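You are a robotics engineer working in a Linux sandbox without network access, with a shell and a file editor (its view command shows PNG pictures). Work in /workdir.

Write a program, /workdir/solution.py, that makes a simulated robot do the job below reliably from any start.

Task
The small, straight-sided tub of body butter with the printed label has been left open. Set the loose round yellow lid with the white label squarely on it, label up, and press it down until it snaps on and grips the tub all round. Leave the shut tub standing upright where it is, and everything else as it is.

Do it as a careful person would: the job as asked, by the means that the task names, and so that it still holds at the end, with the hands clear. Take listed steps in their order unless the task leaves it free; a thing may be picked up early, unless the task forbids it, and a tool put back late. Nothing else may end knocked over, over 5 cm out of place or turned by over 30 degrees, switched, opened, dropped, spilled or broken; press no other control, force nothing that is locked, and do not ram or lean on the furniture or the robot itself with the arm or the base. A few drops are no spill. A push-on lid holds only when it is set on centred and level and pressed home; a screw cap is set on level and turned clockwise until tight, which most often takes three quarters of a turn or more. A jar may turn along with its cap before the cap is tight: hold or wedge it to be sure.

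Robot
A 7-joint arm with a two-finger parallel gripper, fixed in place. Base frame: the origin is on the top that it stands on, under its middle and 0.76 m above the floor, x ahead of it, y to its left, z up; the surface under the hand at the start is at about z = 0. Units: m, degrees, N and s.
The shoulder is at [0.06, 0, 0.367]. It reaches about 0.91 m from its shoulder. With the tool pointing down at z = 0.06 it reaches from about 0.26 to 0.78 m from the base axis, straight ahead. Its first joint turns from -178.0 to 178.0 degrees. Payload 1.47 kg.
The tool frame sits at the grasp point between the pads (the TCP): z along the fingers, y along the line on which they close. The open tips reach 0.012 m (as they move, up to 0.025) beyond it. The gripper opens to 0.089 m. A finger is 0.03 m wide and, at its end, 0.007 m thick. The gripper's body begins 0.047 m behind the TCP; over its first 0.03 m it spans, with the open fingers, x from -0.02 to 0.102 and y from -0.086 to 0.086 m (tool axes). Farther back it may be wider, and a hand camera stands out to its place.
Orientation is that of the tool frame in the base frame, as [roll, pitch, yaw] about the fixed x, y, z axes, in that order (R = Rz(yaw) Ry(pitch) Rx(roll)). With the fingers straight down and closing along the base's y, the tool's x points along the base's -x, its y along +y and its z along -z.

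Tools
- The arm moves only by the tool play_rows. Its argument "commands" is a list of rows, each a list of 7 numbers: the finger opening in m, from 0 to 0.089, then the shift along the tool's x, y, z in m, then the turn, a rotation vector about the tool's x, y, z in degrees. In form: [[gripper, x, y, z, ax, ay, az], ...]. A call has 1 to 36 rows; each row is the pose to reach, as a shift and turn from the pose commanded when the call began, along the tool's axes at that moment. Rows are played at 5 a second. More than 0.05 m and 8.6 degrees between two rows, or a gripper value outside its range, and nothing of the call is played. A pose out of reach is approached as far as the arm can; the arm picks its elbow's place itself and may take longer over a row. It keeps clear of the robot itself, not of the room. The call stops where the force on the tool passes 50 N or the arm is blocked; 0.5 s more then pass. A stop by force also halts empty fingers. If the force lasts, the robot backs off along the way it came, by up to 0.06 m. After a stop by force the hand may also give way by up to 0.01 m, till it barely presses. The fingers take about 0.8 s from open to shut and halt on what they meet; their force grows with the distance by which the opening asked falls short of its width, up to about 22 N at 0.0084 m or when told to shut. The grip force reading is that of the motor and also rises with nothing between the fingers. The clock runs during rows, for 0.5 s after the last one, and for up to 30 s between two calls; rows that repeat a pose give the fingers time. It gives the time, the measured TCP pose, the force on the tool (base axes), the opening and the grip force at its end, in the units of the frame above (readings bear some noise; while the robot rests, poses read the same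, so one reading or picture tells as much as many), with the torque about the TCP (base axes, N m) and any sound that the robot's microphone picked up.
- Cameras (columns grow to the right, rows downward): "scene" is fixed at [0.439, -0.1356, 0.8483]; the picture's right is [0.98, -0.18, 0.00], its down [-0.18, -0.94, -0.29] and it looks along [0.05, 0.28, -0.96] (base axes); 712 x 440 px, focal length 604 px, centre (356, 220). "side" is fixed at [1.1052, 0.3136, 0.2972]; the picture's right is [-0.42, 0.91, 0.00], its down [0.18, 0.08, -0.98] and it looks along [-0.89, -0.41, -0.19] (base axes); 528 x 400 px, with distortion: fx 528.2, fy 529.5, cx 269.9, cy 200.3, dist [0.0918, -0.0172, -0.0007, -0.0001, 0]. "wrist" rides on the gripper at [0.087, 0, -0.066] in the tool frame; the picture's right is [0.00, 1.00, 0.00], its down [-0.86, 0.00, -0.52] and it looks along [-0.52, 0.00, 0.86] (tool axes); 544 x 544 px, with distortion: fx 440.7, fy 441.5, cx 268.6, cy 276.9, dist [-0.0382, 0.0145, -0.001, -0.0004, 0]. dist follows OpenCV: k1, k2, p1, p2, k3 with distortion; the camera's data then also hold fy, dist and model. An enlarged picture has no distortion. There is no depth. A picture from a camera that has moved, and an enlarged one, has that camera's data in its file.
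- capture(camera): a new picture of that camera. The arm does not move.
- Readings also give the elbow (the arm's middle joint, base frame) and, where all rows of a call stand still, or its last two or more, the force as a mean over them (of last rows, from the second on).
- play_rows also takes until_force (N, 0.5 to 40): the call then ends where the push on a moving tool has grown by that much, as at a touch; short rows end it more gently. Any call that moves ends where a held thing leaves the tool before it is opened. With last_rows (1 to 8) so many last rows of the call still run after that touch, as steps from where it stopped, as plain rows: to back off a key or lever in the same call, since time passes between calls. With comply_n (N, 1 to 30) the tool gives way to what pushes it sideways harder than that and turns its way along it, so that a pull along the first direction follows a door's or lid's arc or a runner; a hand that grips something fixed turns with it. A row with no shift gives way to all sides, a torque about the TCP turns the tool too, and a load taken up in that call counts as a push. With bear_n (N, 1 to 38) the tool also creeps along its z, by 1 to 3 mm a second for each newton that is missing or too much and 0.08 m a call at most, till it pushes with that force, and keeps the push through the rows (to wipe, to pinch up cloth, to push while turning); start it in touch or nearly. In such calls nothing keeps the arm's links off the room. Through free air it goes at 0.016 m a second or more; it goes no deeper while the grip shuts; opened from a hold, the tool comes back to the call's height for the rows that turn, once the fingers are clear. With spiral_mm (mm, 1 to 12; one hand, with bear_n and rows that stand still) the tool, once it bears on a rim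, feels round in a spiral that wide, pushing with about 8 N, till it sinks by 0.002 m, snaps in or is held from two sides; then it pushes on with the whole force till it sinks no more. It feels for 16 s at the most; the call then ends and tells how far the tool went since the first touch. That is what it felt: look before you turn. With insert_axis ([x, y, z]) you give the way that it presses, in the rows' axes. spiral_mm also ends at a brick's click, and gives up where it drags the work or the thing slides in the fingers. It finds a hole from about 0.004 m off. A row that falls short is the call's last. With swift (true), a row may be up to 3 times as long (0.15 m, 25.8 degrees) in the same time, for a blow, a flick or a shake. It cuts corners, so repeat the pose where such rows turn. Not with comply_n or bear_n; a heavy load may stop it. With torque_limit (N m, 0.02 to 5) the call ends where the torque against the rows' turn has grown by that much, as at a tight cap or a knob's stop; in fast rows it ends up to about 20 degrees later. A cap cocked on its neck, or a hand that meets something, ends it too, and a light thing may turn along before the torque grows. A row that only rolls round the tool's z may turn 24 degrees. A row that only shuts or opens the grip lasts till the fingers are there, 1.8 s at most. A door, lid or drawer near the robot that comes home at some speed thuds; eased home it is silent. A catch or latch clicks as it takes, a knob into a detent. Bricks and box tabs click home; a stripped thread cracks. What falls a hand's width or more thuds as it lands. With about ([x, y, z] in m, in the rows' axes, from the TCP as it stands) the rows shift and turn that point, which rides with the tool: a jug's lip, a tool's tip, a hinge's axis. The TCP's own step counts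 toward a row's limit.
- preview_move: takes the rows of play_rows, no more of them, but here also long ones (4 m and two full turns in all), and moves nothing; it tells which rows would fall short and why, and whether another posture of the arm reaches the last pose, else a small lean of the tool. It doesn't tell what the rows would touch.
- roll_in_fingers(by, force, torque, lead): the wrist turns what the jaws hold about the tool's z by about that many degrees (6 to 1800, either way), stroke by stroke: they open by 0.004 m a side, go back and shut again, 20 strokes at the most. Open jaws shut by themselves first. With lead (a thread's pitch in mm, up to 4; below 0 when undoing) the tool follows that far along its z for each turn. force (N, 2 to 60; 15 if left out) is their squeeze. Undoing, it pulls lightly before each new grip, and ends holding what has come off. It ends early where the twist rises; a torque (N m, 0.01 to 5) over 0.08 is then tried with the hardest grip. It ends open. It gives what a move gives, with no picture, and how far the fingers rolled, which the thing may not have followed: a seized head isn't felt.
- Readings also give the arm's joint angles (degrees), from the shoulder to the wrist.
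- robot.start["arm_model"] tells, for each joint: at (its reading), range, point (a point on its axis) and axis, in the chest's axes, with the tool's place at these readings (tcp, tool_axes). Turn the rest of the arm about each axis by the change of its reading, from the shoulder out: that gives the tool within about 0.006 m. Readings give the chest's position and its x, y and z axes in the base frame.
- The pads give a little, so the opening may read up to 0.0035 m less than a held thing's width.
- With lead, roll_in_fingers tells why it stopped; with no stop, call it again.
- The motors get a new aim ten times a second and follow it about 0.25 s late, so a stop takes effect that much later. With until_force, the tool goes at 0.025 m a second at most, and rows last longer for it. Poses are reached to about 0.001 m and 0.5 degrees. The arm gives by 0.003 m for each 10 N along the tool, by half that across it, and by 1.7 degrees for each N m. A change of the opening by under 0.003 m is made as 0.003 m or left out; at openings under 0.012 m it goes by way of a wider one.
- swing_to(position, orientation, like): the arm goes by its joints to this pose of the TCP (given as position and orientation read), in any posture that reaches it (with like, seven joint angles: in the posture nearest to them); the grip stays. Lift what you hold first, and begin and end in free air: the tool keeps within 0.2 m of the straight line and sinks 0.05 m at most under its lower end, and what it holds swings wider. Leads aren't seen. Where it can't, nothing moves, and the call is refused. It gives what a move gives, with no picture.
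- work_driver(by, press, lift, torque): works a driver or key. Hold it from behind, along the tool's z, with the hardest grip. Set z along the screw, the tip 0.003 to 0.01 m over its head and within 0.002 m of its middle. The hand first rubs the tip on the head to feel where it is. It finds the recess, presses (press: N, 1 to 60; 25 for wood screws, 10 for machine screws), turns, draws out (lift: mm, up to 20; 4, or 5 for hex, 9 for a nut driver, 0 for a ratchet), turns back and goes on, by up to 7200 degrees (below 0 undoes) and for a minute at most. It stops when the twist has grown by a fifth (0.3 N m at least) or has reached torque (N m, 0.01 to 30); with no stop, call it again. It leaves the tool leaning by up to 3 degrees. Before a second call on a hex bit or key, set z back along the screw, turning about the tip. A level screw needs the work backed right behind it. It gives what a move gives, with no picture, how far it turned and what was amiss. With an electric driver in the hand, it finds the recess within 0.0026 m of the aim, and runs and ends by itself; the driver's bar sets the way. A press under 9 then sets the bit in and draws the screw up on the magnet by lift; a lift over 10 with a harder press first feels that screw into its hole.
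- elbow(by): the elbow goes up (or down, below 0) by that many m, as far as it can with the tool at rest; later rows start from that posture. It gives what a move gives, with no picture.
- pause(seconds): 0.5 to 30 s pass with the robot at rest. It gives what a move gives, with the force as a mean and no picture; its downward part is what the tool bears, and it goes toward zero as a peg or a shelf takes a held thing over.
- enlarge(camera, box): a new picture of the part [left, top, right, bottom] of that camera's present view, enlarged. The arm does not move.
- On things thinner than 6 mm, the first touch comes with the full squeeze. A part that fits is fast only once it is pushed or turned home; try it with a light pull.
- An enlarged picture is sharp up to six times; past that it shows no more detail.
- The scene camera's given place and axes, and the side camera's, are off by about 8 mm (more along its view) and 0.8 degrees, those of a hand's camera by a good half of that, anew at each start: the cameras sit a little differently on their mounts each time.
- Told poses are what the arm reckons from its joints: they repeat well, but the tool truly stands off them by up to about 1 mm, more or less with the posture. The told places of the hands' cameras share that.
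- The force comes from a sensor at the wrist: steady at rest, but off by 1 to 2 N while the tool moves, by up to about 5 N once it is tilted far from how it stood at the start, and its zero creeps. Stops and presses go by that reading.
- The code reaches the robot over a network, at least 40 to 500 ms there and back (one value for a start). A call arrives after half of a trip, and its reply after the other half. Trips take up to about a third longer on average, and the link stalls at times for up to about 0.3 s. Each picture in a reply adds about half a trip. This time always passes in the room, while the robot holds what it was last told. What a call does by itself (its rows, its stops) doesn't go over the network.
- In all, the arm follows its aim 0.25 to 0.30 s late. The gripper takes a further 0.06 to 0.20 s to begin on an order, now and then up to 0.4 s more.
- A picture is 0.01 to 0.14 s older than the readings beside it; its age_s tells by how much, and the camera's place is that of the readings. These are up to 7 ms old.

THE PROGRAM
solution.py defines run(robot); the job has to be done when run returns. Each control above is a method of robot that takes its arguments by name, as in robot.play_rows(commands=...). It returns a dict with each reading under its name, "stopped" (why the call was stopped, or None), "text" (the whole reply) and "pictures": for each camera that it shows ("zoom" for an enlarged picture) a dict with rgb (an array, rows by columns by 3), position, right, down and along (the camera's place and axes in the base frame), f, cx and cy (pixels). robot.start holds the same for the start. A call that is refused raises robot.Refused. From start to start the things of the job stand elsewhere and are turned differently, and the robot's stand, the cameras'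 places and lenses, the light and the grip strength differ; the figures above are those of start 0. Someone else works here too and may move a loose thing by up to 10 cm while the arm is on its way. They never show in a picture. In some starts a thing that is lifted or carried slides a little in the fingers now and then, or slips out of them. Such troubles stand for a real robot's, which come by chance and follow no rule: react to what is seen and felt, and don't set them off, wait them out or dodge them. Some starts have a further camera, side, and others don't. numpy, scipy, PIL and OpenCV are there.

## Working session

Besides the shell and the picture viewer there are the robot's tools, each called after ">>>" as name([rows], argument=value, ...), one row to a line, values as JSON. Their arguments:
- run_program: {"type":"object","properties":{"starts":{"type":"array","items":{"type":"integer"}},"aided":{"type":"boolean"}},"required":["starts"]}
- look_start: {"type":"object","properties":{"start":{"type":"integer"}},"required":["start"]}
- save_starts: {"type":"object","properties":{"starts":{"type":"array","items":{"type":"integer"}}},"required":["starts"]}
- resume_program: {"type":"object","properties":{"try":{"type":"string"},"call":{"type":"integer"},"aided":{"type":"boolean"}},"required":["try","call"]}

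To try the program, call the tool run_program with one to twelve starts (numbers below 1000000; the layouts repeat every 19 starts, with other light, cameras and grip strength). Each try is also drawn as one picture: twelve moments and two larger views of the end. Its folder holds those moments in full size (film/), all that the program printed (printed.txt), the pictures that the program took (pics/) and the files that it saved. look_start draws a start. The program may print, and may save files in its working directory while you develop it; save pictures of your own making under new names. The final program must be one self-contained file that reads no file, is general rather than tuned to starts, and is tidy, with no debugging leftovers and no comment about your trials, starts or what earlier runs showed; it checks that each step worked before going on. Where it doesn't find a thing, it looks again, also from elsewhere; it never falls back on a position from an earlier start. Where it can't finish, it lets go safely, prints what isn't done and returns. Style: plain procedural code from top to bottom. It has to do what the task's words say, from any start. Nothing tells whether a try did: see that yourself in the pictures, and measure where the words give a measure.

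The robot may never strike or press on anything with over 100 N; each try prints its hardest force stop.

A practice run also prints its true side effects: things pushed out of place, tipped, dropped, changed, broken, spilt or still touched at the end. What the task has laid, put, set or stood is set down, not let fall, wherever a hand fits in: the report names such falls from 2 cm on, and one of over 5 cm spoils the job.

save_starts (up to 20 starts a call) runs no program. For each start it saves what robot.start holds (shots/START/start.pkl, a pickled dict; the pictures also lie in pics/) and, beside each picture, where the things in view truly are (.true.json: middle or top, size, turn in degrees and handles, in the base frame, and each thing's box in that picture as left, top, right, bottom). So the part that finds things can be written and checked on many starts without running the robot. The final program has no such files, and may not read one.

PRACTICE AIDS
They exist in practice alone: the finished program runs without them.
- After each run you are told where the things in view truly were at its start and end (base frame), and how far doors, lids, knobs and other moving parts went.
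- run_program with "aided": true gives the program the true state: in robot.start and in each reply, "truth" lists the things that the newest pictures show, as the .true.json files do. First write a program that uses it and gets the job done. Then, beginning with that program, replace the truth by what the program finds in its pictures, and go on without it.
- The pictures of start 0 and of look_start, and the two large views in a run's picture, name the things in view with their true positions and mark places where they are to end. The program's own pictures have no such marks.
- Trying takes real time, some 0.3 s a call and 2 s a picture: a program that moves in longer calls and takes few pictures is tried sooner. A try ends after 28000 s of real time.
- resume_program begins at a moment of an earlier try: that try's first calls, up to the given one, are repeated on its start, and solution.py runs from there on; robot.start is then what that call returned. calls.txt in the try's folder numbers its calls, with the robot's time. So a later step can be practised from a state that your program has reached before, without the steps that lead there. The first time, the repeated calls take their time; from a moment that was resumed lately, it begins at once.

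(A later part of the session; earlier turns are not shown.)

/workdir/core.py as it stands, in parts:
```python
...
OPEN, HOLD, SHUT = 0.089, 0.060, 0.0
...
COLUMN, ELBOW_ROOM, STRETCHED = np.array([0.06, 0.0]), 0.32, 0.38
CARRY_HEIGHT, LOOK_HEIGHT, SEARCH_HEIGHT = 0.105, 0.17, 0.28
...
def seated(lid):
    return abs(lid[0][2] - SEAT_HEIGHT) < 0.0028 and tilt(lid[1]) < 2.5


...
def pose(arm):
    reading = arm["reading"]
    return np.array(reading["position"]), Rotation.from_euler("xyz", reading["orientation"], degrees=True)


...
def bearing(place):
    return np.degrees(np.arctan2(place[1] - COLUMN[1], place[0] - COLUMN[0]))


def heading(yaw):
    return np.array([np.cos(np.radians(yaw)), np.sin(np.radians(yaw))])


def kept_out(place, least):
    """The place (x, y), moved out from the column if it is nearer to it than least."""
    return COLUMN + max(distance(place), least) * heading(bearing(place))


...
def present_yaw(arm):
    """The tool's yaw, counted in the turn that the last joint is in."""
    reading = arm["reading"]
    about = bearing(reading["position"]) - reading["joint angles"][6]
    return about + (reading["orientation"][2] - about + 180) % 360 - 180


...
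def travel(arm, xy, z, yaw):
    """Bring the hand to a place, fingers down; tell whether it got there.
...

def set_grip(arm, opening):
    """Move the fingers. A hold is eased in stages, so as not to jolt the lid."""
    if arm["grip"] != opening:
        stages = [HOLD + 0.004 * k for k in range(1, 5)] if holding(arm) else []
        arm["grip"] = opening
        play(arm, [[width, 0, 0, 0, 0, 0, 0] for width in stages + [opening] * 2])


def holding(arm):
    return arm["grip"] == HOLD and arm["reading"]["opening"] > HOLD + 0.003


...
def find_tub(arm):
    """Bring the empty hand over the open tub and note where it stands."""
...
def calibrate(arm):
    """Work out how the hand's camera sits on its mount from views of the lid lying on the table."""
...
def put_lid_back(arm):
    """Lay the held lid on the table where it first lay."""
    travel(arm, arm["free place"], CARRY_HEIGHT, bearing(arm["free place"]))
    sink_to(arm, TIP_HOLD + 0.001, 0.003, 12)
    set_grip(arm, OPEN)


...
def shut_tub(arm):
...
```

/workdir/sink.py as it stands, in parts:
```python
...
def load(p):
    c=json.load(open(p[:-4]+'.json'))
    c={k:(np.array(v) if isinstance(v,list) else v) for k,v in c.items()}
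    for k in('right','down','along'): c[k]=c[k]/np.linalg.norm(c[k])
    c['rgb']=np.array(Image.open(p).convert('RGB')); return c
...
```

```bash
cd /workdir && cat solution.py && cat devtail.py && cat sink.py && cat seq.py && ls
```

```text
"""Set the yellow lid on the open tub of body butter and press it home.

The hand's camera is calibrated on the lid, and the tub is found. Then each round begins with a
look at the lid. If it is not seated on the tub, it is picked up and set on; if it is, it is
pressed in its middle and then tried with a light pull. The dict "arm" carries the robot, its
latest reading and where the things were last seen.
"""
import cv2
import numpy as np
from scipy.ndimage import gaussian_filter1d
from scipy.optimize import least_squares
from scipy.spatial.transform import Rotation

# The things (m). A lid's place is the middle of its underside, the tub's the middle of its rim.
LID_RADIUS, LID_HEIGHT = 0.036, 0.010
LABEL_HEIGHT = 0.0076
LABEL_BAND = (0.0222, 0.0255)       # inner and outer radius of the label's brown border
TUB_HEIGHT, MOUTH_RADIUS = 0.049, 0.0305
SEAT_HEIGHT = 0.0448                # the lid's underside when it lies loose on the tub
LEANING = 25                        # degrees: a lid tilted more is laid flat before it is set on

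# The hand (m): openings, and how far the fingertips reach beyond the TCP round the lid and shut.
OPEN, HOLD, SHUT = 0.089, 0.060, 0.0
TIP_HOLD, TIP_SHUT = 0.018, 0.025

# The arm (m): where its first axis stands, how near to that a raised hand may come, and how far
# from it the arm moves freely.
COLUMN, ELBOW_ROOM, STRETCHED = np.array([0.06, 0.0]), 0.32, 0.38
CARRY_HEIGHT, LOOK_HEIGHT, SEARCH_HEIGHT = 0.105, 0.17, 0.28

# Places from which the hand's camera searches the table.
LOOKOUTS = [(0.37, -0.26), (0.27, 0.32), (0.64, 0.23), (0.67, -0.12), (0.44, 0.08)]

UP = np.array([0.0, 0.0, 1.0])
CELL = 0.002                        # the grid of a top view
ANGLES = np.linspace(0, 2 * np.pi, 240, endpoint=False)


# ---------------------------------------------------------------- cameras

def project(cam, points):
    """Pixels of points in the base frame; nan for those far outside the view."""
    d = np.asarray(points, float) - cam["position"]
    depth = d @ cam["along"]
    depth = np.where(depth > 0.01, depth, np.nan)
    x, y = d @ cam["right"] / depth, d @ cam["down"] / depth
    k1, k2, p1, p2, k3 = cam.get("dist", np.zeros(5))
    r2 = x * x + y * y
    r2 = np.where(r2 < 1.5, r2, np.nan)
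    k = 1 + r2 * (k1 + r2 * (k2 + r2 * k3))
    u = x * k + 2 * p1 * x * y + p2 * (r2 + 2 * x * x)
    v = y * k + 2 * p2 * x * y + p1 * (r2 + 2 * y * y)
    return np.stack([cam["cx"] + cam["f"] * u, cam["cy"] + cam.get("fy", cam["f"]) * v], -1)


def rays(cam, pixels):
    """Directions in the base frame in which the camera sees these pixels."""
    matrix = np.array([[cam["f"], 0, cam["cx"]], [0, cam.get("fy", cam["f"]), cam["cy"]], [0, 0, 1]])
    dist = np.asarray(cam.get("dist", np.zeros(5)), float)
    xy = cv2.undistortPoints(np.asarray(pixels, float).reshape(-1, 1, 2), matrix, dist).reshape(-1, 2)
    return xy[:, :1] * cam["right"] + xy[:, 1:] * cam["down"] + cam["along"]


def sample(image, pixels):
    """The image's values at a two-dimensional array of pixels; nan outside the image."""
    p = np.nan_to_num(pixels, nan=-99.0).astype(np.float32)
    return cv2.remap(image, p[..., 0], p[..., 1], cv2.INTER_LINEAR,
                     borderMode=cv2.BORDER_CONSTANT, borderValue=(np.nan,) * 3)


def camera_axes(cam):
    return np.stack([cam["right"], cam["down"], cam["along"]], 1)


def corrected(cam, error):
    """The picture with its camera shifted by error[:3] and turned by error[3:], in its own axes."""
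    axes = camera_axes(cam)
    right, down, along = (axes @ Rotation.from_rotvec(error[3:]).as_matrix()).T
    return dict(cam, position=cam["position"] + axes @ error[:3], right=right, down=down, along=along)


def colours(cam):
    return cv2.GaussianBlur(cam["rgb"].astype(np.float32), (0, 0), 0.8)


def yellowness(rgb):
    return np.log((rgb[..., 0] + rgb[..., 1]) / 2 + 4) - np.log(rgb[..., 2] + 4)


def redness(rgb):
    return np.log(rgb[..., 0] + 4) - np.log(rgb[..., 1] + 4)


# ---------------------------------------------------------------- spotting the things from afar

def top_view(cam, z):
    """A grid on the level plane z, cut to what the camera sees, and the colours on it."""
    x, y = np.meshgrid(np.arange(-0.1, 0.95, CELL), np.arange(-0.8, 0.8, CELL), indexing="ij")
    grid = np.stack([x, y, np.full_like(x, z)], -1)
    rgb = sample(colours(cam), project(cam, grid))
    seen = np.isfinite(rgb[..., 0])
    part = np.ix_(seen.any(1), seen.any(0)) if seen.any() else np.s_[:, :]
    return grid[part], rgb[part]


def ring_means(values, inner, outer, sectors=1):
    """For each cell of a top view, the mean over each sector of a ring around it."""
    n = int(outer / CELL) + 1
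    a, b = np.mgrid[-n:n + 1, -n:n + 1] * CELL
    ring = (np.hypot(a, b) >= inner) & (np.hypot(a, b) <= outer)
    sector = np.floor(np.arctan2(a, b) / (2 * np.pi) % 1 * sectors)
    seen = np.isfinite(values).astype(np.float32)
    values = np.nan_to_num(values).astype(np.float32)
    means = []
    for k in range(sectors):
        kernel = (ring & (sector == k)).astype(np.float32)
        kernel /= kernel.sum()
        share = cv2.filter2D(seen, -1, kernel, borderType=cv2.BORDER_CONSTANT)
        total = cv2.filter2D(values, -1, kernel, borderType=cv2.BORDER_CONSTANT)
        means.append(np.where(share > 0.6, total / np.maximum(share, 0.6), np.nan))
    return np.array(means)


def peaks(grid, score, least):
    """The places (x, y) of the two best scores above least, the best first."""
    score = np.nan_to_num(score, nan=-9.0)
    score[np.hypot(grid[..., 0], grid[..., 1]) > 0.85] = -9
    places = []
    while len(places) < 2 and score.max() > least:
        best = grid[np.unravel_index(score.argmax(), score.shape)]
        places.append(best[:2])
        score[np.linalg.norm(grid - best, axis=-1) < 0.05] = -9
    return places


def spot_lid(cam):
    """Places of yellow rings as large as the lid, with no yellow within or around them."""
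    grid, rgb = top_view(cam, LID_HEIGHT)
    yellow = np.clip((yellowness(rgb) - 0.4) / 0.35, 0, 1) * (np.abs(redness(rgb) - 0.2) < 0.3)
    ring = np.sort(np.nan_to_num(ring_means(yellow, 0.028, 0.034, 8)), 0)[1:4].mean(0)
    return peaks(grid, ring - ring_means(yellow, 0, 0.018)[0] - ring_means(yellow, 0.042, 0.05)[0], 0.25)


def spot_tub(cam):
    """Places of even, cream-coloured discs as large as the tub's mouth."""
    grid, rgb = top_view(cam, TUB_HEIGHT - 0.008)
    yellow, red = yellowness(rgb), redness(rgb)
    quarters = ring_means(yellow, 0, 0.022, 4)
    around = np.sort(ring_means(yellow, 0.034, 0.044, 8), 0)
    mean = ring_means(yellow, 0, 0.022)[0]
    spread = np.sqrt(np.maximum(ring_means(yellow ** 2, 0, 0.022)[0] - mean ** 2, 0))
    tint = ring_means(red, 0, 0.022)[0] - ring_means(red, 0.034, 0.044)[0]
    score = quarters.min(0) - around[5] - (around[5] - around[1]) - spread - np.abs(tint - 0.03)
    return peaks(grid, np.where(mean - around[3] < 0.5, score, np.nan), 0.04)


# ---------------------------------------------------------------- measuring them from close by

def spokes(normal):
    """Unit vectors all round a circle with this normal."""
    first = np.cross([0, 1, 0], normal)
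    first /= np.linalg.norm(first)
    return np.outer(np.cos(ANGLES), first) + np.outer(np.sin(ANGLES), np.cross(normal, first))


def edge_pixels(cam, image, centre, normal, radius, reach):
    """On each spoke of a circle, the pixel within reach where the image brightens outward; or nan."""
    radii = radius + np.arange(-reach - 0.0008, reach + 0.00085, 0.0001)
    pixels = project(cam, centre + spokes(normal)[:, None] * radii[:, None])
    slope = gaussian_filter1d(sample(image, pixels), 2.5, axis=1, order=1, radius=8)
    slope, pixels = np.nan_to_num(slope[:, 8:-8], nan=-9.0), pixels[:, 8:-8]
    n, k = np.arange(len(slope)), slope[:, 1:-1].argmax(1) + 1
    before, peak, after = slope[n, k - 1], slope[n, k], slope[n, k + 1]
    shift = 0.5 * (before - after) / np.minimum(before - 2 * peak + after, -1e-9)
    points = pixels[n, k] + shift[:, None] * (pixels[n, k + 1] - pixels[n, k - 1]) / 2
    good = (peak > np.maximum(before, after)) & (np.minimum(before, after) > 0)
    good &= peak > 0.2 * np.percentile(peak, 90)
    return np.where(good[:, None], points, np.nan)


def off_circle(cam, directions, centre, normal, radius):
    """By how many mm rays miss a circle, in its plane."""
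    reach = (centre - cam["position"]) @ normal / (directions @ normal)
    points = cam["position"] + directions * reach[:, None]
    return (np.linalg.norm(points - centre, axis=1) - radius) * 1000


def fit_circle(cam, directions, radius, centre, normal, tolerance):
    """The centre and normal of the circle that the rays meet, and how many do so.

    A circle looks the same in two mirrored poses. The fit starts from the one in which a lid would
    rest on the table, or else from the more level one.
    """
    def likelihood(n):
        lowest = centre[2] - LABEL_HEIGHT * n[2] - LID_RADIUS * np.hypot(*n[:2])
        return abs(lowest) < 0.005, n[2]

    def unpack(x):
        return x[:3], np.r_[x[3:], 1] / np.linalg.norm(np.r_[x[3:], 1])

    sight = (cam["position"] - centre) / np.linalg.norm(cam["position"] - centre)
    normal = max(normal, 2 * (normal @ sight) * sight - normal, key=likelihood)
    fit = least_squares(lambda x: off_circle(cam, directions, *unpack(x), radius),
                        np.r_[centre, normal[:2] / normal[2]], loss="cauchy", f_scale=tolerance,
                        x_scale=[0.001] * 3 + [0.02] * 2, max_nfev=60)
    return *unpack(fit.x), np.sum(np.abs(fit.fun) < 2 * tolerance)


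def label_outlines(cam):
    """Rough centres and normals of the round holes in the picture's yellow areas."""
    rgb = colours(cam)
    yellow = ((yellowness(rgb) > 0.62) & (np.abs(redness(rgb) - 0.18) < 0.25)).astype(np.uint8)
    yellow = cv2.morphologyEx(yellow, cv2.MORPH_CLOSE, np.ones((3, 3)))
    contours, links = cv2.findContours(yellow, cv2.RETR_CCOMP, cv2.CHAIN_APPROX_NONE)
    outlines = []
    for k, contour in enumerate(contours):
        if links[0, k, 3] < 0 or cv2.contourArea(contour) < 1500:
            continue
        directions = rays(cam, contour[::3, 0])
        flat = directions[:, :2] / -directions[:, 2:]
        a, b, c = np.linalg.lstsq(np.c_[2 * flat, np.ones(len(flat))], (flat ** 2).sum(1), rcond=None)[0]
        centre = cam["position"] + np.array([a, b, -1]) * LABEL_BAND[1] / np.sqrt(c + a * a + b * b)
        outlines.append(fit_circle(cam, directions, LABEL_BAND[1], centre, UP, 0.5)[:2])
    return outlines


def measure_lid(cam, expected=None):
    """The lid's place and normal from the middle line of its label's brown border, or None."""
    starts = label_outlines(cam)
    if expected is not None:
        starts.append((expected[0] + LABEL_HEIGHT * expected[1], expected[1]))
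    green = np.ascontiguousarray(colours(cam)[..., 1])
    for centre, normal in starts:
        for reach in (0.003, 0.002, 0.001):
            line = (edge_pixels(cam, -green, centre, normal, LABEL_BAND[0], reach)
                    + edge_pixels(cam, green, centre, normal, LABEL_BAND[1], reach)) / 2
            line, hits = line[np.isfinite(line[:, 0])], 0
            if len(line) < len(ANGLES) / 4:
                break
            centre, normal, hits = fit_circle(cam, rays(cam, line), np.mean(LABEL_BAND), centre, normal, 0.2)
        if hits > len(ANGLES) / 2:
            return centre - LABEL_HEIGHT * normal, normal
    return None


def measure_tub(cam, near):
    """The middle of the tub's rim, if it is in the picture within 2 cm of near (x, y); or None."""
    rgb = colours(cam)
    hidden = cv2.dilate((yellowness(rgb) > 0.62).astype(np.uint8), np.ones((7, 7))) > 0
    blue = np.where(hidden, np.nan, rgb[..., 2])
    shifts = np.mgrid[-20:21, -20:21, 0:1].reshape(3, -1).T * 0.001
    centres = np.r_[near[:2], TUB_HEIGHT] + shifts
    inside, outside = (sample(blue, project(cam, centres[:, None] + spokes(UP)[::2] * (MOUTH_RADIUS + d)))
                       for d in (-0.001, 0.001))
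    contrast = np.nan_to_num(np.log((outside + 10) / (inside + 10)))
    centre = centres[np.clip(contrast, -0.1, 0.4).sum(1).argmax()]
    for reach in (0.002, 0.0012):
        edge = edge_pixels(cam, blue, centre, UP, MOUTH_RADIUS, reach)
        edge = edge[np.isfinite(edge[:, 0])]
        if len(edge) < len(ANGLES) / 4:
            return None
        edge = rays(cam, edge)
        fit = least_squares(lambda xy: off_circle(cam, edge, np.r_[xy, TUB_HEIGHT], UP, MOUTH_RADIUS),
                            centre[:2], loss="cauchy", f_scale=0.2, x_scale=0.001)
        centre = np.r_[fit.x, TUB_HEIGHT]
    return centre if np.sum(np.abs(fit.fun) < 0.4) >= max(len(ANGLES) / 4, 0.6 * len(edge)) else None


def tilt(normal):
    return np.degrees(np.arccos(np.clip(normal[2], -1, 1)))


def middle(lid):
    return lid[0] + LID_HEIGHT / 2 * lid[1]


def seated(lid):
    return abs(lid[0][2] - SEAT_HEIGHT) < 0.0028 and tilt(lid[1]) < 2.5


# ---------------------------------------------------------------- moving the arm

def pose(arm):
    reading = arm["reading"]
    return np.array(reading["position"]), Rotation.from_euler("xyz", reading["orientation"], degrees=True)


def distance(place):
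    return np.linalg.norm(place[:2] - COLUMN)


def bearing(place):
    return np.degrees(np.arctan2(place[1] - COLUMN[1], place[0] - COLUMN[0]))


def heading(yaw):
    return np.array([np.cos(np.radians(yaw)), np.sin(np.radians(yaw))])


def kept_out(place, least):
    """The place (x, y), moved out from the column if it is nearer to it than least."""
    return COLUMN + max(distance(place), least) * heading(bearing(place))


def pointing_down(yaw):
    """The tool's orientation with the fingers down and the camera on the side of heading(yaw)."""
    return Rotation.from_euler("xyz", [180, 0, yaw], degrees=True)


def present_yaw(arm):
    """The tool's yaw, counted in the turn that the last joint is in."""
    reading = arm["reading"]
    about = bearing(reading["position"]) - reading["joint angles"][6]
    return about + (reading["orientation"][2] - about + 180) % 360 - 180


def play(arm, rows, **options):
    carrying = holding(arm)
    arm["reading"] = arm["robot"].play_rows(commands=rows, **options)
    if carrying:
        arm["lid"] = pose(arm)[0][:2]


def go(arm, position, rotation=None, step=0.03, **options):
    """Move straight, by step a row, and come to rest; tell whether the tool got there unhindered.

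    Where the arm halts by itself to keep clear of its own body, the move is taken up again.
    """
    for _ in range(3):
        here, turned = pose(arm)
        shift = turned.inv().apply(position - here)
        turn = np.zeros(3) if rotation is None else (turned.inv() * rotation).as_rotvec(degrees=True)
        count = int(np.clip(np.ceil(max(np.linalg.norm(shift) / step, np.linalg.norm(turn) / 8)), 1, 34))
        rows = [[arm["grip"], *(np.r_[shift, turn] * k / count).tolist()] for k in range(1, count + 1)]
< truncated lines 335-418 >
...d return the lid's place and normal.

    Each place is viewed from three sides, since a lid that leans shows its label to one side only.
    """
    for place in likely_places(arm, "lid", spot_lid):
        for turn in (0, 120, -120):
            travel(arm, place, LOOK_HEIGHT, bearing(place) + turn)
            lid = measure_lid(look(arm))
            if lid:
                arm["lid"] = lid[0][:2]
                return lid
    raise RuntimeError("the lid is nowhere to be seen with its label up")


def see_tub(arm, picture, place):
    """The middle of the tub's rim, if the picture shows it at this place or any other; or None."""
    for near in [place] + spot_tub(picture):
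        tub = measure_tub(picture, near)
        if tub is not None:
            arm["tub"] = tub[:2]
            return tub
    return None


def find_tub(arm):
    """Bring the empty hand over the open tub and note where it stands."""
    for place in likely_places(arm, "tub", spot_tub):
        travel(arm, place, LOOK_HEIGHT, bearing(place))
        if see_tub(arm, look(arm), place) is not None:
            return
    raise RuntimeError("the open tub is nowhere to be seen")


def calibrate(arm):
    """Work out how the hand's camera sits on its mount from views of the lid lying on the table."""
    def misfit(x, views):
        terms = [x[:3] / 0.008, x[3:6] / 0.01]
        for cam, (place, normal) in views:
            true = corrected(cam, x[:6])
            turn = camera_axes(true) @ camera_axes(cam).T
            terms.append((true["position"] + turn @ (place - cam["position"]) - [*x[6:], 0]) / 0.0003)
            terms.append((turn @ normal)[:2] / 0.003)
        return np.concatenate(terms)

    for _ in range(4):
        place = find_lid(arm)[0]
        views = []
        for turn, z in [(45, 0.13), (-45, 0.13), (0, 0.15), (0, 0.085)]:
            travel(arm, place, z, bearing(place) + turn)
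            picture = look(arm)
            lid = measure_lid(picture)
            if not lid or np.linalg.norm(lid[0] - place) > 0.03:
                break
            views.append((picture, lid))
        else:
            fit = least_squares(misfit, np.r_[np.zeros(6), place[:2]], x_scale=0.001, args=(views,))
            if np.abs(fit.fun).max() < 5:
                arm["camera error"], arm["free place"] = fit.x[:6], fit.x[6:]
                return
    raise RuntimeError("the views of the lid do not agree with each other")


# ---------------------------------------------------------------- the steps of the job

def grasp_yaws(arm, cam, lid):
    """Yaws for taking the lid, those with the most room for fingers and camera first.

    A lid that leans is taken with the camera in front of its label.
    """
    place, normal = lid
    if tilt(normal) > LEANING:
        x, y = np.transpose([place[:2] - arm["tub"], normal[:2]])
        turns = (np.degrees(np.arctan2(y, x)) - bearing(place) + 180) % 360 - 180
        return bearing(place) + np.clip(turns, -170, 170)
    along, across = np.meshgrid(np.linspace(-0.02, 0.02, 15), np.linspace(0.043, 0.064, 8))
    along, across = np.vstack([along, along]), np.vstack([across, -across])
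    yaws = bearing(place) + np.arange(-90, 91, 15)
    image, patches = np.log(colours(cam) + 20), []
    for yaw in yaws:
        xy = place[:2] + along[..., None] * heading(yaw) + across[..., None] * heading(yaw + 90)
        patches.append(sample(image, project(cam, np.dstack([xy, np.zeros_like(along)]))))
    bare = np.nanmedian(np.reshape(patches, (-1, 3)), 0)
    costs = []
    for yaw, patch in zip(yaws, patches):
        cost = np.mean(np.abs(patch - bare).max(-1) > 0.25) + abs(yaw - bearing(place)) / 2000
        cost += 5 * abs(normal[:2] @ heading(yaw + 90))
        if place[2] < TUB_HEIGHT - 0.015:
            for part in (0.06 * heading(yaw + 90), 0.06 * heading(yaw - 90), 0.05 * heading(yaw)):
                cost += 20 * max(0, 0.075 - np.linalg.norm(place[:2] + part - arm["tub"]))
        costs.append(cost)
    return yaws[np.argsort(costs)]


def straddle_lid(arm, lid, yaw):
    """Lower the open fingers on both sides of the lid; tell whether it is between them."""
    if not travel(arm, lid[0], max(lid[0][2] + 0.05, 0.09), yaw):
        return False
    seen = measure_lid(look(arm))
    if not seen or np.linalg.norm(middle(seen) - middle(lid)) > 0.008:
        return False
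    if abs(seen[1][:2] @ heading(yaw + 90)) > 0.4:
        return False
    grasp = np.r_[middle(seen)[:2], max(middle(seen)[2] - 0.004, 0.001) + TIP_HOLD]
    for gap, step in [(0.015, 0.004), (0, 0.0015)]:
        if not go(arm, grasp + gap * UP, pointing_down(yaw), step, until_force=4):
            return False
    seen = measure_lid(look(arm), seen)
    return bool(seen) and np.linalg.norm((middle(seen) - pose(arm)[0])[:2]) < 0.005


def pick_lid(arm, lid):
    """Take the lid by its edge and lift it."""
    yaws = grasp_yaws(arm, look(arm), lid)
    yaw = next((y for y in yaws if all(abs(y - bad) > 20 for bad in arm["bad yaws"])), yaws[0])
    arm["bad yaws"].append(yaw)
    if straddle_lid(arm, lid, yaw):
        set_grip(arm, HOLD)
    if holding(arm):
        arm["bad yaws"].clear()
        rise_to(arm, CARRY_HEIGHT)


def put_lid_back(arm):
    """Lay the held lid on the table where it first lay."""
    travel(arm, arm["free place"], CARRY_HEIGHT, bearing(arm["free place"]))
    sink_to(arm, TIP_HOLD + 0.001, 0.003, 12)
    set_grip(arm, OPEN)


def aim_lid(arm, lid, place, normal):
    """The tool's pose that brings the held lid to this place and normal."""
    here, turned = pose(arm)
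    turn = Rotation.align_vectors([normal], [lid[1]])[0]
    return place - turn.apply(lid[0] - here), turn * turned


def guide_lid(arm, lid, path):
    """Lead the held lid gently along a path of (place, normal, step); tell whether it is still held."""
    poses = [(*aim_lid(arm, lid, place, normal), step) for place, normal, step in path]
    for position, rotation, step in poses:
        if holding(arm):
            go(arm, position, rotation, step, until_force=3)
    return holding(arm)


def carry_lid(arm):
    """Bring the held lid over the tub's place; tell whether it got there.

    It crosses the rim low: from higher up it would turn over if it slipped and struck the rim.
    """
    away = pose(arm)[0][:2] - arm["tub"]
    if np.linalg.norm(away) > 0.08:
        beside = kept_out(arm["tub"] + 0.08 * away / np.linalg.norm(away), ELBOW_ROOM)
        travel(arm, beside, CARRY_HEIGHT, bearing(arm["tub"]))
    if not holding(arm):
        return False
    lid = measure_lid(look(arm))
    if not lid or tilt(lid[1]) > LEANING:
        put_lid_back(arm)
        return False
    path = [(lid[0][:2], 0.007), (arm["tub"], 0.007), (arm["tub"], 0.035)]
    return guide_lid(arm, lid, [(np.r_[xy, TUB_HEIGHT + up], UP, 0.005) for xy, up in path])


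def set_lid_on(arm):
    """Set the lid that is held over the tub onto it, and let go of it if it is seated.

    The lid fits more closely than the arm can aim. So its far edge is dipped beyond the rim and
    drawn back against the tub, which centres the two, and only then is it levelled and lowered
    till it is felt to rest.
    """
    picture = look(arm)
    lid, tub = measure_lid(picture), see_tub(arm, picture, arm["tub"])
    if tub is None:
        put_lid_back(arm)
        find_tub(arm)
        return
    if not lid or np.linalg.norm((tub - lid[0])[:2]) > 0.006:
        return
    ahead = np.r_[heading(present_yaw(arm)), 0]
    dipped = UP + 0.11 * ahead
    seat = np.r_[tub[:2], SEAT_HEIGHT] - 0.003 * ahead
    path = [(tub + 0.0025 * ahead + 0.008 * UP, dipped, 0.004),
            (tub + 0.0025 * ahead + 0.0005 * UP, dipped, 0.0006),
            (tub - 0.002 * ahead + 0.0005 * UP, dipped, 0.0006),
            (seat, UP, 0.0004),
            (seat - 0.003 * UP, UP, 0.0004)]
    if not guide_lid(arm, lid, path):
        return
    lid = measure_lid(look(arm))
    if lid and seated(lid):
        set_grip(arm, OPEN)


def press_lid(arm, lid, force):
    """Press the lid's middle with the shut fingertips; tell whether it was pressed."""
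    touch = lid[0] + (LID_HEIGHT + TIP_SHUT) * UP
    set_grip(arm, SHUT)
    go(arm, touch + 0.015 * UP, pointing_down(present_yaw(arm)), step=0.015)
    go(arm, touch + 0.003 * UP, step=0.002, until_force=3)
    seen = measure_lid(look(arm), lid)
    centred = bool(seen) and seated(seen) and np.linalg.norm(seen[0][:2] - pose(arm)[0][:2]) < 0.003
    if centred:
        sink_to(arm, touch[2] - 0.024, 0.0008, force)
    go(arm, touch + 0.02 * UP, step=0.008)
    set_grip(arm, OPEN)
    return centred


def lid_holds(arm):
    """Pull lightly at the lid; tell whether the tub's weight comes with it."""
    lid = measure_lid(look(arm))
    if not lid or not seated(lid) or not straddle_lid(arm, lid, present_yaw(arm)):
        return False
    unloaded = upward_force(arm)
    set_grip(arm, HOLD)
    here = pose(arm)[0]
    go(arm, here + 0.004 * UP, step=0.002)
    weight = unloaded - upward_force(arm)
    sink_to(arm, here[2] - 0.001, 0.0006, 4)
    set_grip(arm, OPEN)
    print(f"At a light pull the lid bears {weight:.1f} N.")
    return weight > 0.9


def shut_tub(arm):
    arm["reading"] = arm["robot"].elbow(by=0.2)
    calibrate(arm)
    find_tub(arm)
    force = 20
    for _ in range(20):
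        if holding(arm):
            if carry_lid(arm):
                set_lid_on(arm)
            continue
        set_grip(arm, OPEN)
        lid = find_lid(arm)
        if not seated(lid):
            pick_lid(arm, lid)
        elif press_lid(arm, lid, force):
            if lid_holds(arm) and seated(find_lid(arm)):
                return
            force = 30
    raise RuntimeError("the lid would not go on and hold")


def run(robot):
    scene = robot.start["pictures"]["scene"]
    arm = {"robot": robot, "reading": robot.start, "grip": OPEN, "camera error": np.zeros(6),
           "lid": next(iter(spot_lid(scene)), None), "tub": next(iter(spot_tub(scene)), None),
           "bad yaws": []}
    try:
        shut_tub(arm)
        print("Done: the lid is snapped onto the tub.")
    except (RuntimeError, robot.Refused) as trouble:
        print(f"Not done: the tub is not shut, because {trouble}.")
        if holding(arm):
            put_lid_back(arm)
        set_grip(arm, OPEN)
        travel(arm, pose(arm)[0], LOOK_HEIGHT, present_yaw(arm))


# ---- experiment: swing to the upright posture
def run(robot):
    arm={"robot":robot,"reading":robot.start,"grip":OPEN,"camera error":np.zeros(6),"lid":None,"tub":None,"bad yaws":[]}
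    def st(t):
        r=arm['reading']; print(t,r['time'],r['position'],r['orientation'],np.round(r['joint angles']).astype(int).tolist(),r['elbow'],r.get('stopped'))
    st('start')
    arm['reading']=robot.elbow(by=0.2); st('elbow')
    here=pose(arm)[0]; a=bearing(here)
    try:
        arm['reading']=robot.swing_to(position=np.r_[COLUMN+0.42*heading(a),0.30].tolist(),orientation=[180,0,a],like=[a,0,0,130,0,55,0]); st('swing')
        print([l for l in arm['reading']['text'].split('\n') if l.split(':')[0] not in arm['reading']])
    except robot.Refused as e: print('refused',e)


# ---- development wrapper
import pickle as _pk, types as _ty
_LOG=[]
_F=open('trace.txt','w')
def _p(*a): print(*a,file=_F,flush=True)
def _tr(r): return ' '.join('%s%s/%s'%(t['name'][0],t['centre'],t['tilt']) for t in r.get('truth',[]) if t['name']=='body butter' or (t['name']=='lid' and t['size'][0]>0.06))
def _wrap(robot):
    w=_ty.SimpleNamespace(start=robot.start,Refused=robot.Refused)
    def mk(name):
        def f(**kw):
            r=getattr(robot,name)(**kw)
            import inspect
            who='>'.join(s.function for s in inspect.stack()[1:6][::-1] if s.function not in('play','run','_run','shut_tub','<listcomp>','<genexpr>','g') and not s.function.startswith('_'))
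            opts={k:v for k,v in kw.items() if k!='commands'}
            _LOG.append((name,who,opts,r))
            if name!='capture':
                _p('%3d'%len(_LOG),who,opts or '',*[r.get(k) for k in ('time','position','orientation','force','opening')],r.get('heard',''),(r.get('stopped') or '')[:70],_tr(r),' '.join(l for l in r['text'].split('\n') if 'short' in l))
            else: _p('%3d'%len(_LOG),who,kw['camera'],r.get('heard',''))
            return r
        return f
    for n in ('play_rows','capture','pause','preview_move','enlarge','elbow'): setattr(w,n,mk(n))
    return w
def _trace(name):
    fn=globals()[name]
    def g(*a,**k):
        o=fn(*a,**k)
        s=o
        if name=='measure_lid' and o: s='%s tilt %s'%(np.round(o[0]*1000,2),np.round(np.degrees(o[1][:2]),2))
        if name=='measure_tub' and o is not None: s=np.round(o*1000,2)
        if name=='calibrate': s=np.round(a[0]['camera error']*1000,1); _LOG[-1][3]['cal']=a[0]['camera error']
        if name=='grasp_yaws': s=np.round(o[:4])
        _p('       =',name,s)
        return o
    globals()[name]=g
for _n in ('measure_lid','measure_tub','calibrate','spot_lid','spot_tub','grasp_yaws'): _trace(_n)
_run=run
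def run(robot):
    try: _run(_wrap(robot))
    finally: _pk.dump(_LOG,open('log.pkl','wb'))
import sys,glob,json,numpy as np,core
from PIL import Image
def load(p):
    c=json.load(open(p[:-4]+'.json'))
    c={k:(np.array(v) if isinstance(v,list) else v) for k,v in c.items()}
    for k in('right','down','along'): c[k]=c[k]/np.linalg.norm(c[k])
    c['rgb']=np.array(Image.open(p).convert('RGB')); return c
for pre in sys.argv[1:] if __name__=="__main__" else []:
  for d in sorted(glob.glob('runs/%s*'%pre)):
    ps=sorted(glob.glob(d+'/pics/*wrist.png'))
    # pictures: ... set-on check, before press, at press, after press x3, final
    out=[]
    for p in ps[-7:]:
        c=load(p); l=core.measure_lid(c)
        out.append((l,c['position'][2]))
    a,b=out[1][0],out[-1][0]
    print(d[5:], 'sank %.2f mm'%((a[0][2]-b[0][2])*1000),'tilt change',np.round(np.degrees(b[1][:2]-a[1][:2]),2),'z:',' '.join('%.2f'%(l[0][2]*1000) if l else '--' for l,_ in out))
import sys,glob,numpy as np,core
from sink import load
for d in sys.argv[2:]:
    print(d)
    for p in sorted(glob.glob('runs/'+d+'/pics/*wrist.png'))[6:]:
        c=load(p); l=core.measure_lid(c)
        print('  ',p[-13:-10],'cam z %.3f'%c['position'][2], (np.round(l[0],3).tolist(),round(core.tilt(l[1]))) if l else None)
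core.py
core_v1.py
core_v2.py
core_v3.py
core_v4.py
core_v5.py
core_v6.py
core_v7.py
core_v8.py
core_v9.py
devtail.py
el.py
el2.py
ends.py
ends021.png
exp1.py
exp10.py
exp11.py
exp12.py
exp13.py
exp14.py
exp15.py
exp16.py
exp17.py
exp18.py
exp19.py
exp2.py
exp20.py
exp21.py
exp3.py
exp4.py
exp5.py
exp6.py
exp7.py
exp8.py
exp9.py
exp_head.py
explore_tail.py
final_v7.py
fit.py
fk.py
geo.py
jt.py
look7023.png
mont.py
odd.py
pics
runs
seq.py
shots
show.sh
sink.py
solution.py
start0
summ.py
t1.py
t10.py
t2.py
t3.py
t4.py
t5.py
t6.py
t7.py
t8.py
t9.py
tile.py
tr.py
trace.txt
truth.py
vis.py
```

```bash
cd /workdir && python - <<'E'
import glob,pickle,numpy as np,json
P=[]
for f in glob.glob('shots/*/start.pkl'):
    s=pickle.load(open(f,'rb')); P.append([*s['position'],*s['orientation'],*s['joint angles']])
P=np.array(P); print(len(P)); print(np.round(P.min(0),3)); print(np.round(P.max(0),3))
# tallest things
tops={}
for f in glob.glob('shots/*/pics/*scene.true.json')+glob.glob('shots/*/*scene.true.json'):
    T=json.load(open(f))
    T=T if isinstance(T,list) else T.get('things',T)
    for t in T:
        try:
            c=t.get('centre') or t.get('middle') or t.get('top'); z=c[2]+t['size'][2]/2
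            tops[t['name']]=max(tops.get(t['name'],0),z)
        except Exception as e: pass
print(sorted(((round(v,3),k) for k,v in tops.items()),reverse=True)[:12])
E
cat runs/069*/printed.txt | head -30
```

```text
80
[ 1.920e-01 -2.570e-01  2.260e-01 -1.800e+02 -1.000e-01 -1.800e+02
 -1.218e+02 -5.930e+01 -1.125e+02  1.130e+02 -5.080e+01  4.500e+01
 -1.610e+02]
[  0.532   0.435   0.335 180.      0.2   180.     93.     61.2   111.6
 152.9    60.5    88.3   159.   ]
[(0.179, 'glue bottle cap'), (0.171, 'glue bottle'), (0.137, 'lid'), (0.134, 'red felt pen cap'), (0.134, 'micellar water'), (0.134, 'green felt pen cap'), (0.134, 'black felt pen cap'), (0.133, 'felt pen'), (0.096, 'blue-collared pen pot'), (0.079, 'cream pot lid'), (0.078, 'panda figure'), (0.075, 'cream-collared pot')]
start 0.0 [0.4629, 0.0031, 0.3102] [180.0, 0.0, -179.9] [89, 61, -111, 127, 55, 88, 136] [0.1151, 0.2459, 0.525] None
elbow 2.0 [0.4628, 0.0028, 0.31] [180.0, 0.0, -179.9] [137, 16, -139, 132, 12, 60, 171] [0.054, 0.053, 0.6601] None
swing 6.4 [0.4799, 0.0032, 0.3001] [179.8, -0.2, 0.5] [1, -8, 0, 130, 0, 57, 0] [0.0719, 0.0001, 0.6639] None
[]
start 0.0 [0.5175, -0.1323, 0.2541] [180.0, 0.0, -180.0] [-122, -60, 85, 117, 61, 81, 122] [0.2349, 0.186, 0.519] None
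elbow 1.6 [0.5175, -0.132, 0.2545] [180.0, 0.0, -180.0] [-131, -15, 112, 122, 18, 54, 151] [0.1599, 0.0411, 0.644] None
swing 5.4 [0.4634, -0.1161, 0.2996] [-180.0, -0.1, -15.9] [-16, -8, -1, 130, 0, 58, 0] [0.0719, -0.004, 0.6642] None
[]
start 0.0 [0.4431, -0.0258, 0.2928] [-180.0, 0.0, 180.0] [-99, 55, 112, 133, -51, 80, -142] [0.071, -0.2343, 0.5501] None
elbow 1.5 [0.443, -0.0254, 0.2927] [-179.9, -0.1, 180.0] [-139, 19, 138, 137, -15, 58, -172] [0.038, -0.0649, 0.657] None
swing 5.7 [0.4787, -0.0275, 0.3002] [179.9, 0.2, -3.6] [-3, -8, 0, 130, 0, 58, 0] [0.074, -0.0009, 0.664] None
[]
start 0.0 [0.4624, -0.03, 0.295] [-180.0, 0.0, -179.9] [85, 60, -109, 129, 55, 84, 132] [0.1311, 0.2381, 0.5298] None
elbow 1.8 [0.462, -0.0298, 0.2949] [-180.0, 0.0, -179.9] [122, 17, -130, 133, 15, 58, 163] [0.0659, 0.0671, 0.657] None
swing 6.0 [0.4787, -0.0309, 0.3001] [179.8, 0.1, -4.4] [-4, -8, 0, 130, 0, 58, 0] [0.0731, -0.0009, 0.6639] None
[]
start 0.0 [0.5172, -0.1323, 0.2527] [-180.0, 0.1, 179.9] [-121, -59, 85, 118, 60, 80, 123] [0.235, 0.186, 0.5211] None
elbow 1.9 [0.5173, -0.1326, 0.2525] [-180.0, 0.1, 179.9] [-134, -14, 115, 122, 16, 53, 152] [0.1589, 0.0331, 0.6459] None
swing 6.2 [0.4633, -0.1168, 0.3001] [179.9, 0.0, -16.2] [-17, -8, 1, 130, 0, 58, 0] [0.0729, -0.0029, 0.6638] None
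[]
start 0.0 [0.4612, -0.0422, 0.322] [179.9, 0.1, -180.0] [82, 60, -112, 126, 53, 88, 131] [0.14, 0.2341, 0.5331] None
elbow 1.7 [0.4608, -0.0425, 0.3217] [179.9, 0.0, 179.9] [127, 17, -137, 130, 13, 63, 163] [0.059, 0.0613, 0.658] None
swing 5.8 [0.4778, -0.0446, 0.3002] [180.0, 0.1, -6.1] [-5, -8, -1, 130, 0, 58, 0] [0.0729, -0.002, 0.6642] None
[]
```

```bash
cd /workdir && python - <<'E'
s=open('core_v9.py').read()
s=s.replace('''CARRY_HEIGHT, LOOK_HEIGHT, SEARCH_HEIGHT = 0.105, 0.17, 0.28
''','''CARRY_HEIGHT, LOOK_HEIGHT, SEARCH_HEIGHT = 0.105, 0.17, 0.28
UPRIGHT = [0, 0, 130, 0, 55, 0]     # joints 2 to 7 with the elbow on top and none near its end
''')
s=s.replace('''def set_grip(arm, opening):''','''def square_up(arm):
    """Raise the empty hand and swing the arm into its upright posture."""
    robot = arm["robot"]
    arm["reading"] = robot.elbow(by=0.2)
    here = pose(arm)[0]
    angle = float(bearing(here))
    travel(arm, kept_out(here, STRETCHED), max(here[2], SEARCH_HEIGHT), present_yaw(arm))
    try:
        arm["reading"] = robot.swing_to(position=np.r_[COLUMN + 0.42 * heading(angle), 0.3].tolist(),
                                        orientation=[180, 0, angle], like=[angle] + UPRIGHT)
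    except robot.Refused as refusal:
        print(f"The arm stays in its present posture: {refusal}")


def set_grip(arm, opening):''')
s=s.replace('''    if lid and seated(lid):
        set_grip(arm, OPEN)


def press_lid''','''    if lid and seated(lid):
        set_grip(arm, OPEN)
    else:
        arm["misses"] += 1


def press_lid''')
s=s.replace('''def shut_tub(arm):
    arm["reading"] = arm["robot"].elbow(by=0.2)
    calibrate(arm)
    find_tub(arm)
    force = 20
    for _ in range(20):
        if holding(arm):
''','''def shut_tub(arm):
    square_up(arm)
    calibrate(arm)
    find_tub(arm)
    force = 20
    for _ in range(20):
        if holding(arm) and arm["misses"] >= 2:
            arm["misses"] = 0
            put_lid_back(arm)
            square_up(arm)
        if holding(arm):
''')
s=s.replace('''           "bad yaws": []}''','''           "bad yaws": [], "misses": 0}''')
s=s.replace('''The hand's camera is calibrated on the lid, and the tub is found. Then each round begins with a
look at the lid. If it is not seated on the tub, it is picked up and set on; if it is, it is
pressed in its middle and then tried with a light pull. The dict "arm" carries the robot, its
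latest reading and where the things were last seen.
''','''The arm takes an upright posture, the hand's camera is calibrated on the lid, and the tub is found.
Then each round begins with a look at the lid. If it is not seated on the tub, it is picked up and
set on; if it is, it is pressed in its middle and then tried with a light pull. A lid that misses
its seat twice is laid down and taken afresh. The dict "arm" carries the robot, its latest reading
and where the things were last seen.
''')
open('core.py','w').write(s)
E
diff core_v9.py core.py; cp core.py core_v10.py
sed -i "s/'enlarge','elbow')/'enlarge','elbow','swing_to')/" devtail.py
cat core.py devtail.py > solution.py; python -c "import solution"; cat jt.py el2.py show.sh
```

```text
3,6c3,7
< The hand's camera is calibrated on the lid, and the tub is found. Then each round begins with a
< look at the lid. If it is not seated on the tub, it is picked up and set on; if it is, it is
< pressed in its middle and then tried with a light pull. The dict "arm" carries the robot, its
< latest reading and where the things were last seen.
---
> The arm takes an upright posture, the hand's camera is calibrated on the lid, and the tub is found.
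> Then each round begins with a look at the lid. If it is not seated on the tub, it is picked up and
> set on; if it is, it is pressed in its middle and then tried with a light pull. A lid that misses
> its seat twice is laid down and taken afresh. The dict "arm" carries the robot, its latest reading
> and where the things were last seen.
29a31
> UPRIGHT = [0, 0, 130, 0, 55, 0]     # joints 2 to 7 with the elbow on top and none near its end
381a384,397
> def square_up(arm):
>     """Raise the empty hand and swing the arm into its upright posture."""
>     robot = arm["robot"]
>     arm["reading"] = robot.elbow(by=0.2)
>     here = pose(arm)[0]
>     angle = float(bearing(here))
>     travel(arm, kept_out(here, STRETCHED), max(here[2], SEARCH_HEIGHT), present_yaw(arm))
>     try:
>         arm["reading"] = robot.swing_to(position=np.r_[COLUMN + 0.42 * heading(angle), 0.3].tolist(),
>                                         orientation=[180, 0, angle], like=[angle] + UPRIGHT)
>     except robot.Refused as refusal:
>         print(f"The arm stays in its present posture: {refusal}")
> 
> 
609a626,627
>     else:
>         arm["misses"] += 1
644c662
<     arm["reading"] = arm["robot"].elbow(by=0.2)
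---
>     square_up(arm)
648a667,670
>         if holding(arm) and arm["misses"] >= 2:
>             arm["misses"] = 0
>             put_lid_back(arm)
>             square_up(arm)
668c690
<            "bad yaws": []}
---
>            "bad yaws": [], "misses": 0}
import pickle,sys
L=pickle.load(open(f'runs/{sys.argv[1]}/log.pkl','rb'))
for i,(n,who,o,r) in enumerate(L):
    if n!='capture' and int(sys.argv[2])<=i+1<=int(sys.argv[3]): print(i+1,who[-24:],r['position'],r['orientation'][2],r['elbow'],[round(j) for j in r['joint angles']],(r.get('stopped') or '')[:40])
import pickle,sys,glob,numpy as np,os
for d in sorted(sum((glob.glob(f'runs/{a}*') for a in sys.argv[1:]),[]),key=lambda s:int(s.split('start')[1])):
    if not os.path.exists(d+'/log.pkl'): continue
    s=int(d.split('start')[1])
    L=pickle.load(open(d+'/log.pkl','rb'))
    R=[(i+1,who,r) for i,(n,who,o,r) in enumerate(L) if n!='capture']
    E=np.array([r['elbow'] for _,_,r in R]); P=np.array([r['position'] for _,_,r in R]); J=np.array([r['joint angles'] for _,_,r in R])
    m=(-E[:,0]+np.abs(E[:,1]))*0.7071; k=m.argmax()
    print(os.path.basename(d),s%19,'m %.3f'%m[k],R[k][0],R[k][1][:22],P[k],E[k],'J4max %.0f J7max %.0f J1 %.0f..%.0f'%(J[:,3].max(),np.abs(J[:,6]).max(),J[:,0].min(),J[:,0].max()),[ (i,r['stopped'][:60]) for i,_,r in R if r.get('stopped') and 'as was asked' not in r['stopped']])
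#!/bin/bash
# show.sh run from to
awk -v a=$2 -v b=$3 '{ if ($1 ~ /^[0-9]+$/) n=$1; if (n>=a && n<=b) print }' runs/$1/trace.txt | grep -v ">look " | sed -e "s/{'until_force': \([0-9]*\)}/uf\1/" -e 's/stopped in row \([0-9]*\): the force on the tool changed by as much as was aske/STOP\1/' -e 's/, /,/g' -e 's/>travel>/>t>/' -e 's/measure_//' | cut -c1-${4:-200}
```

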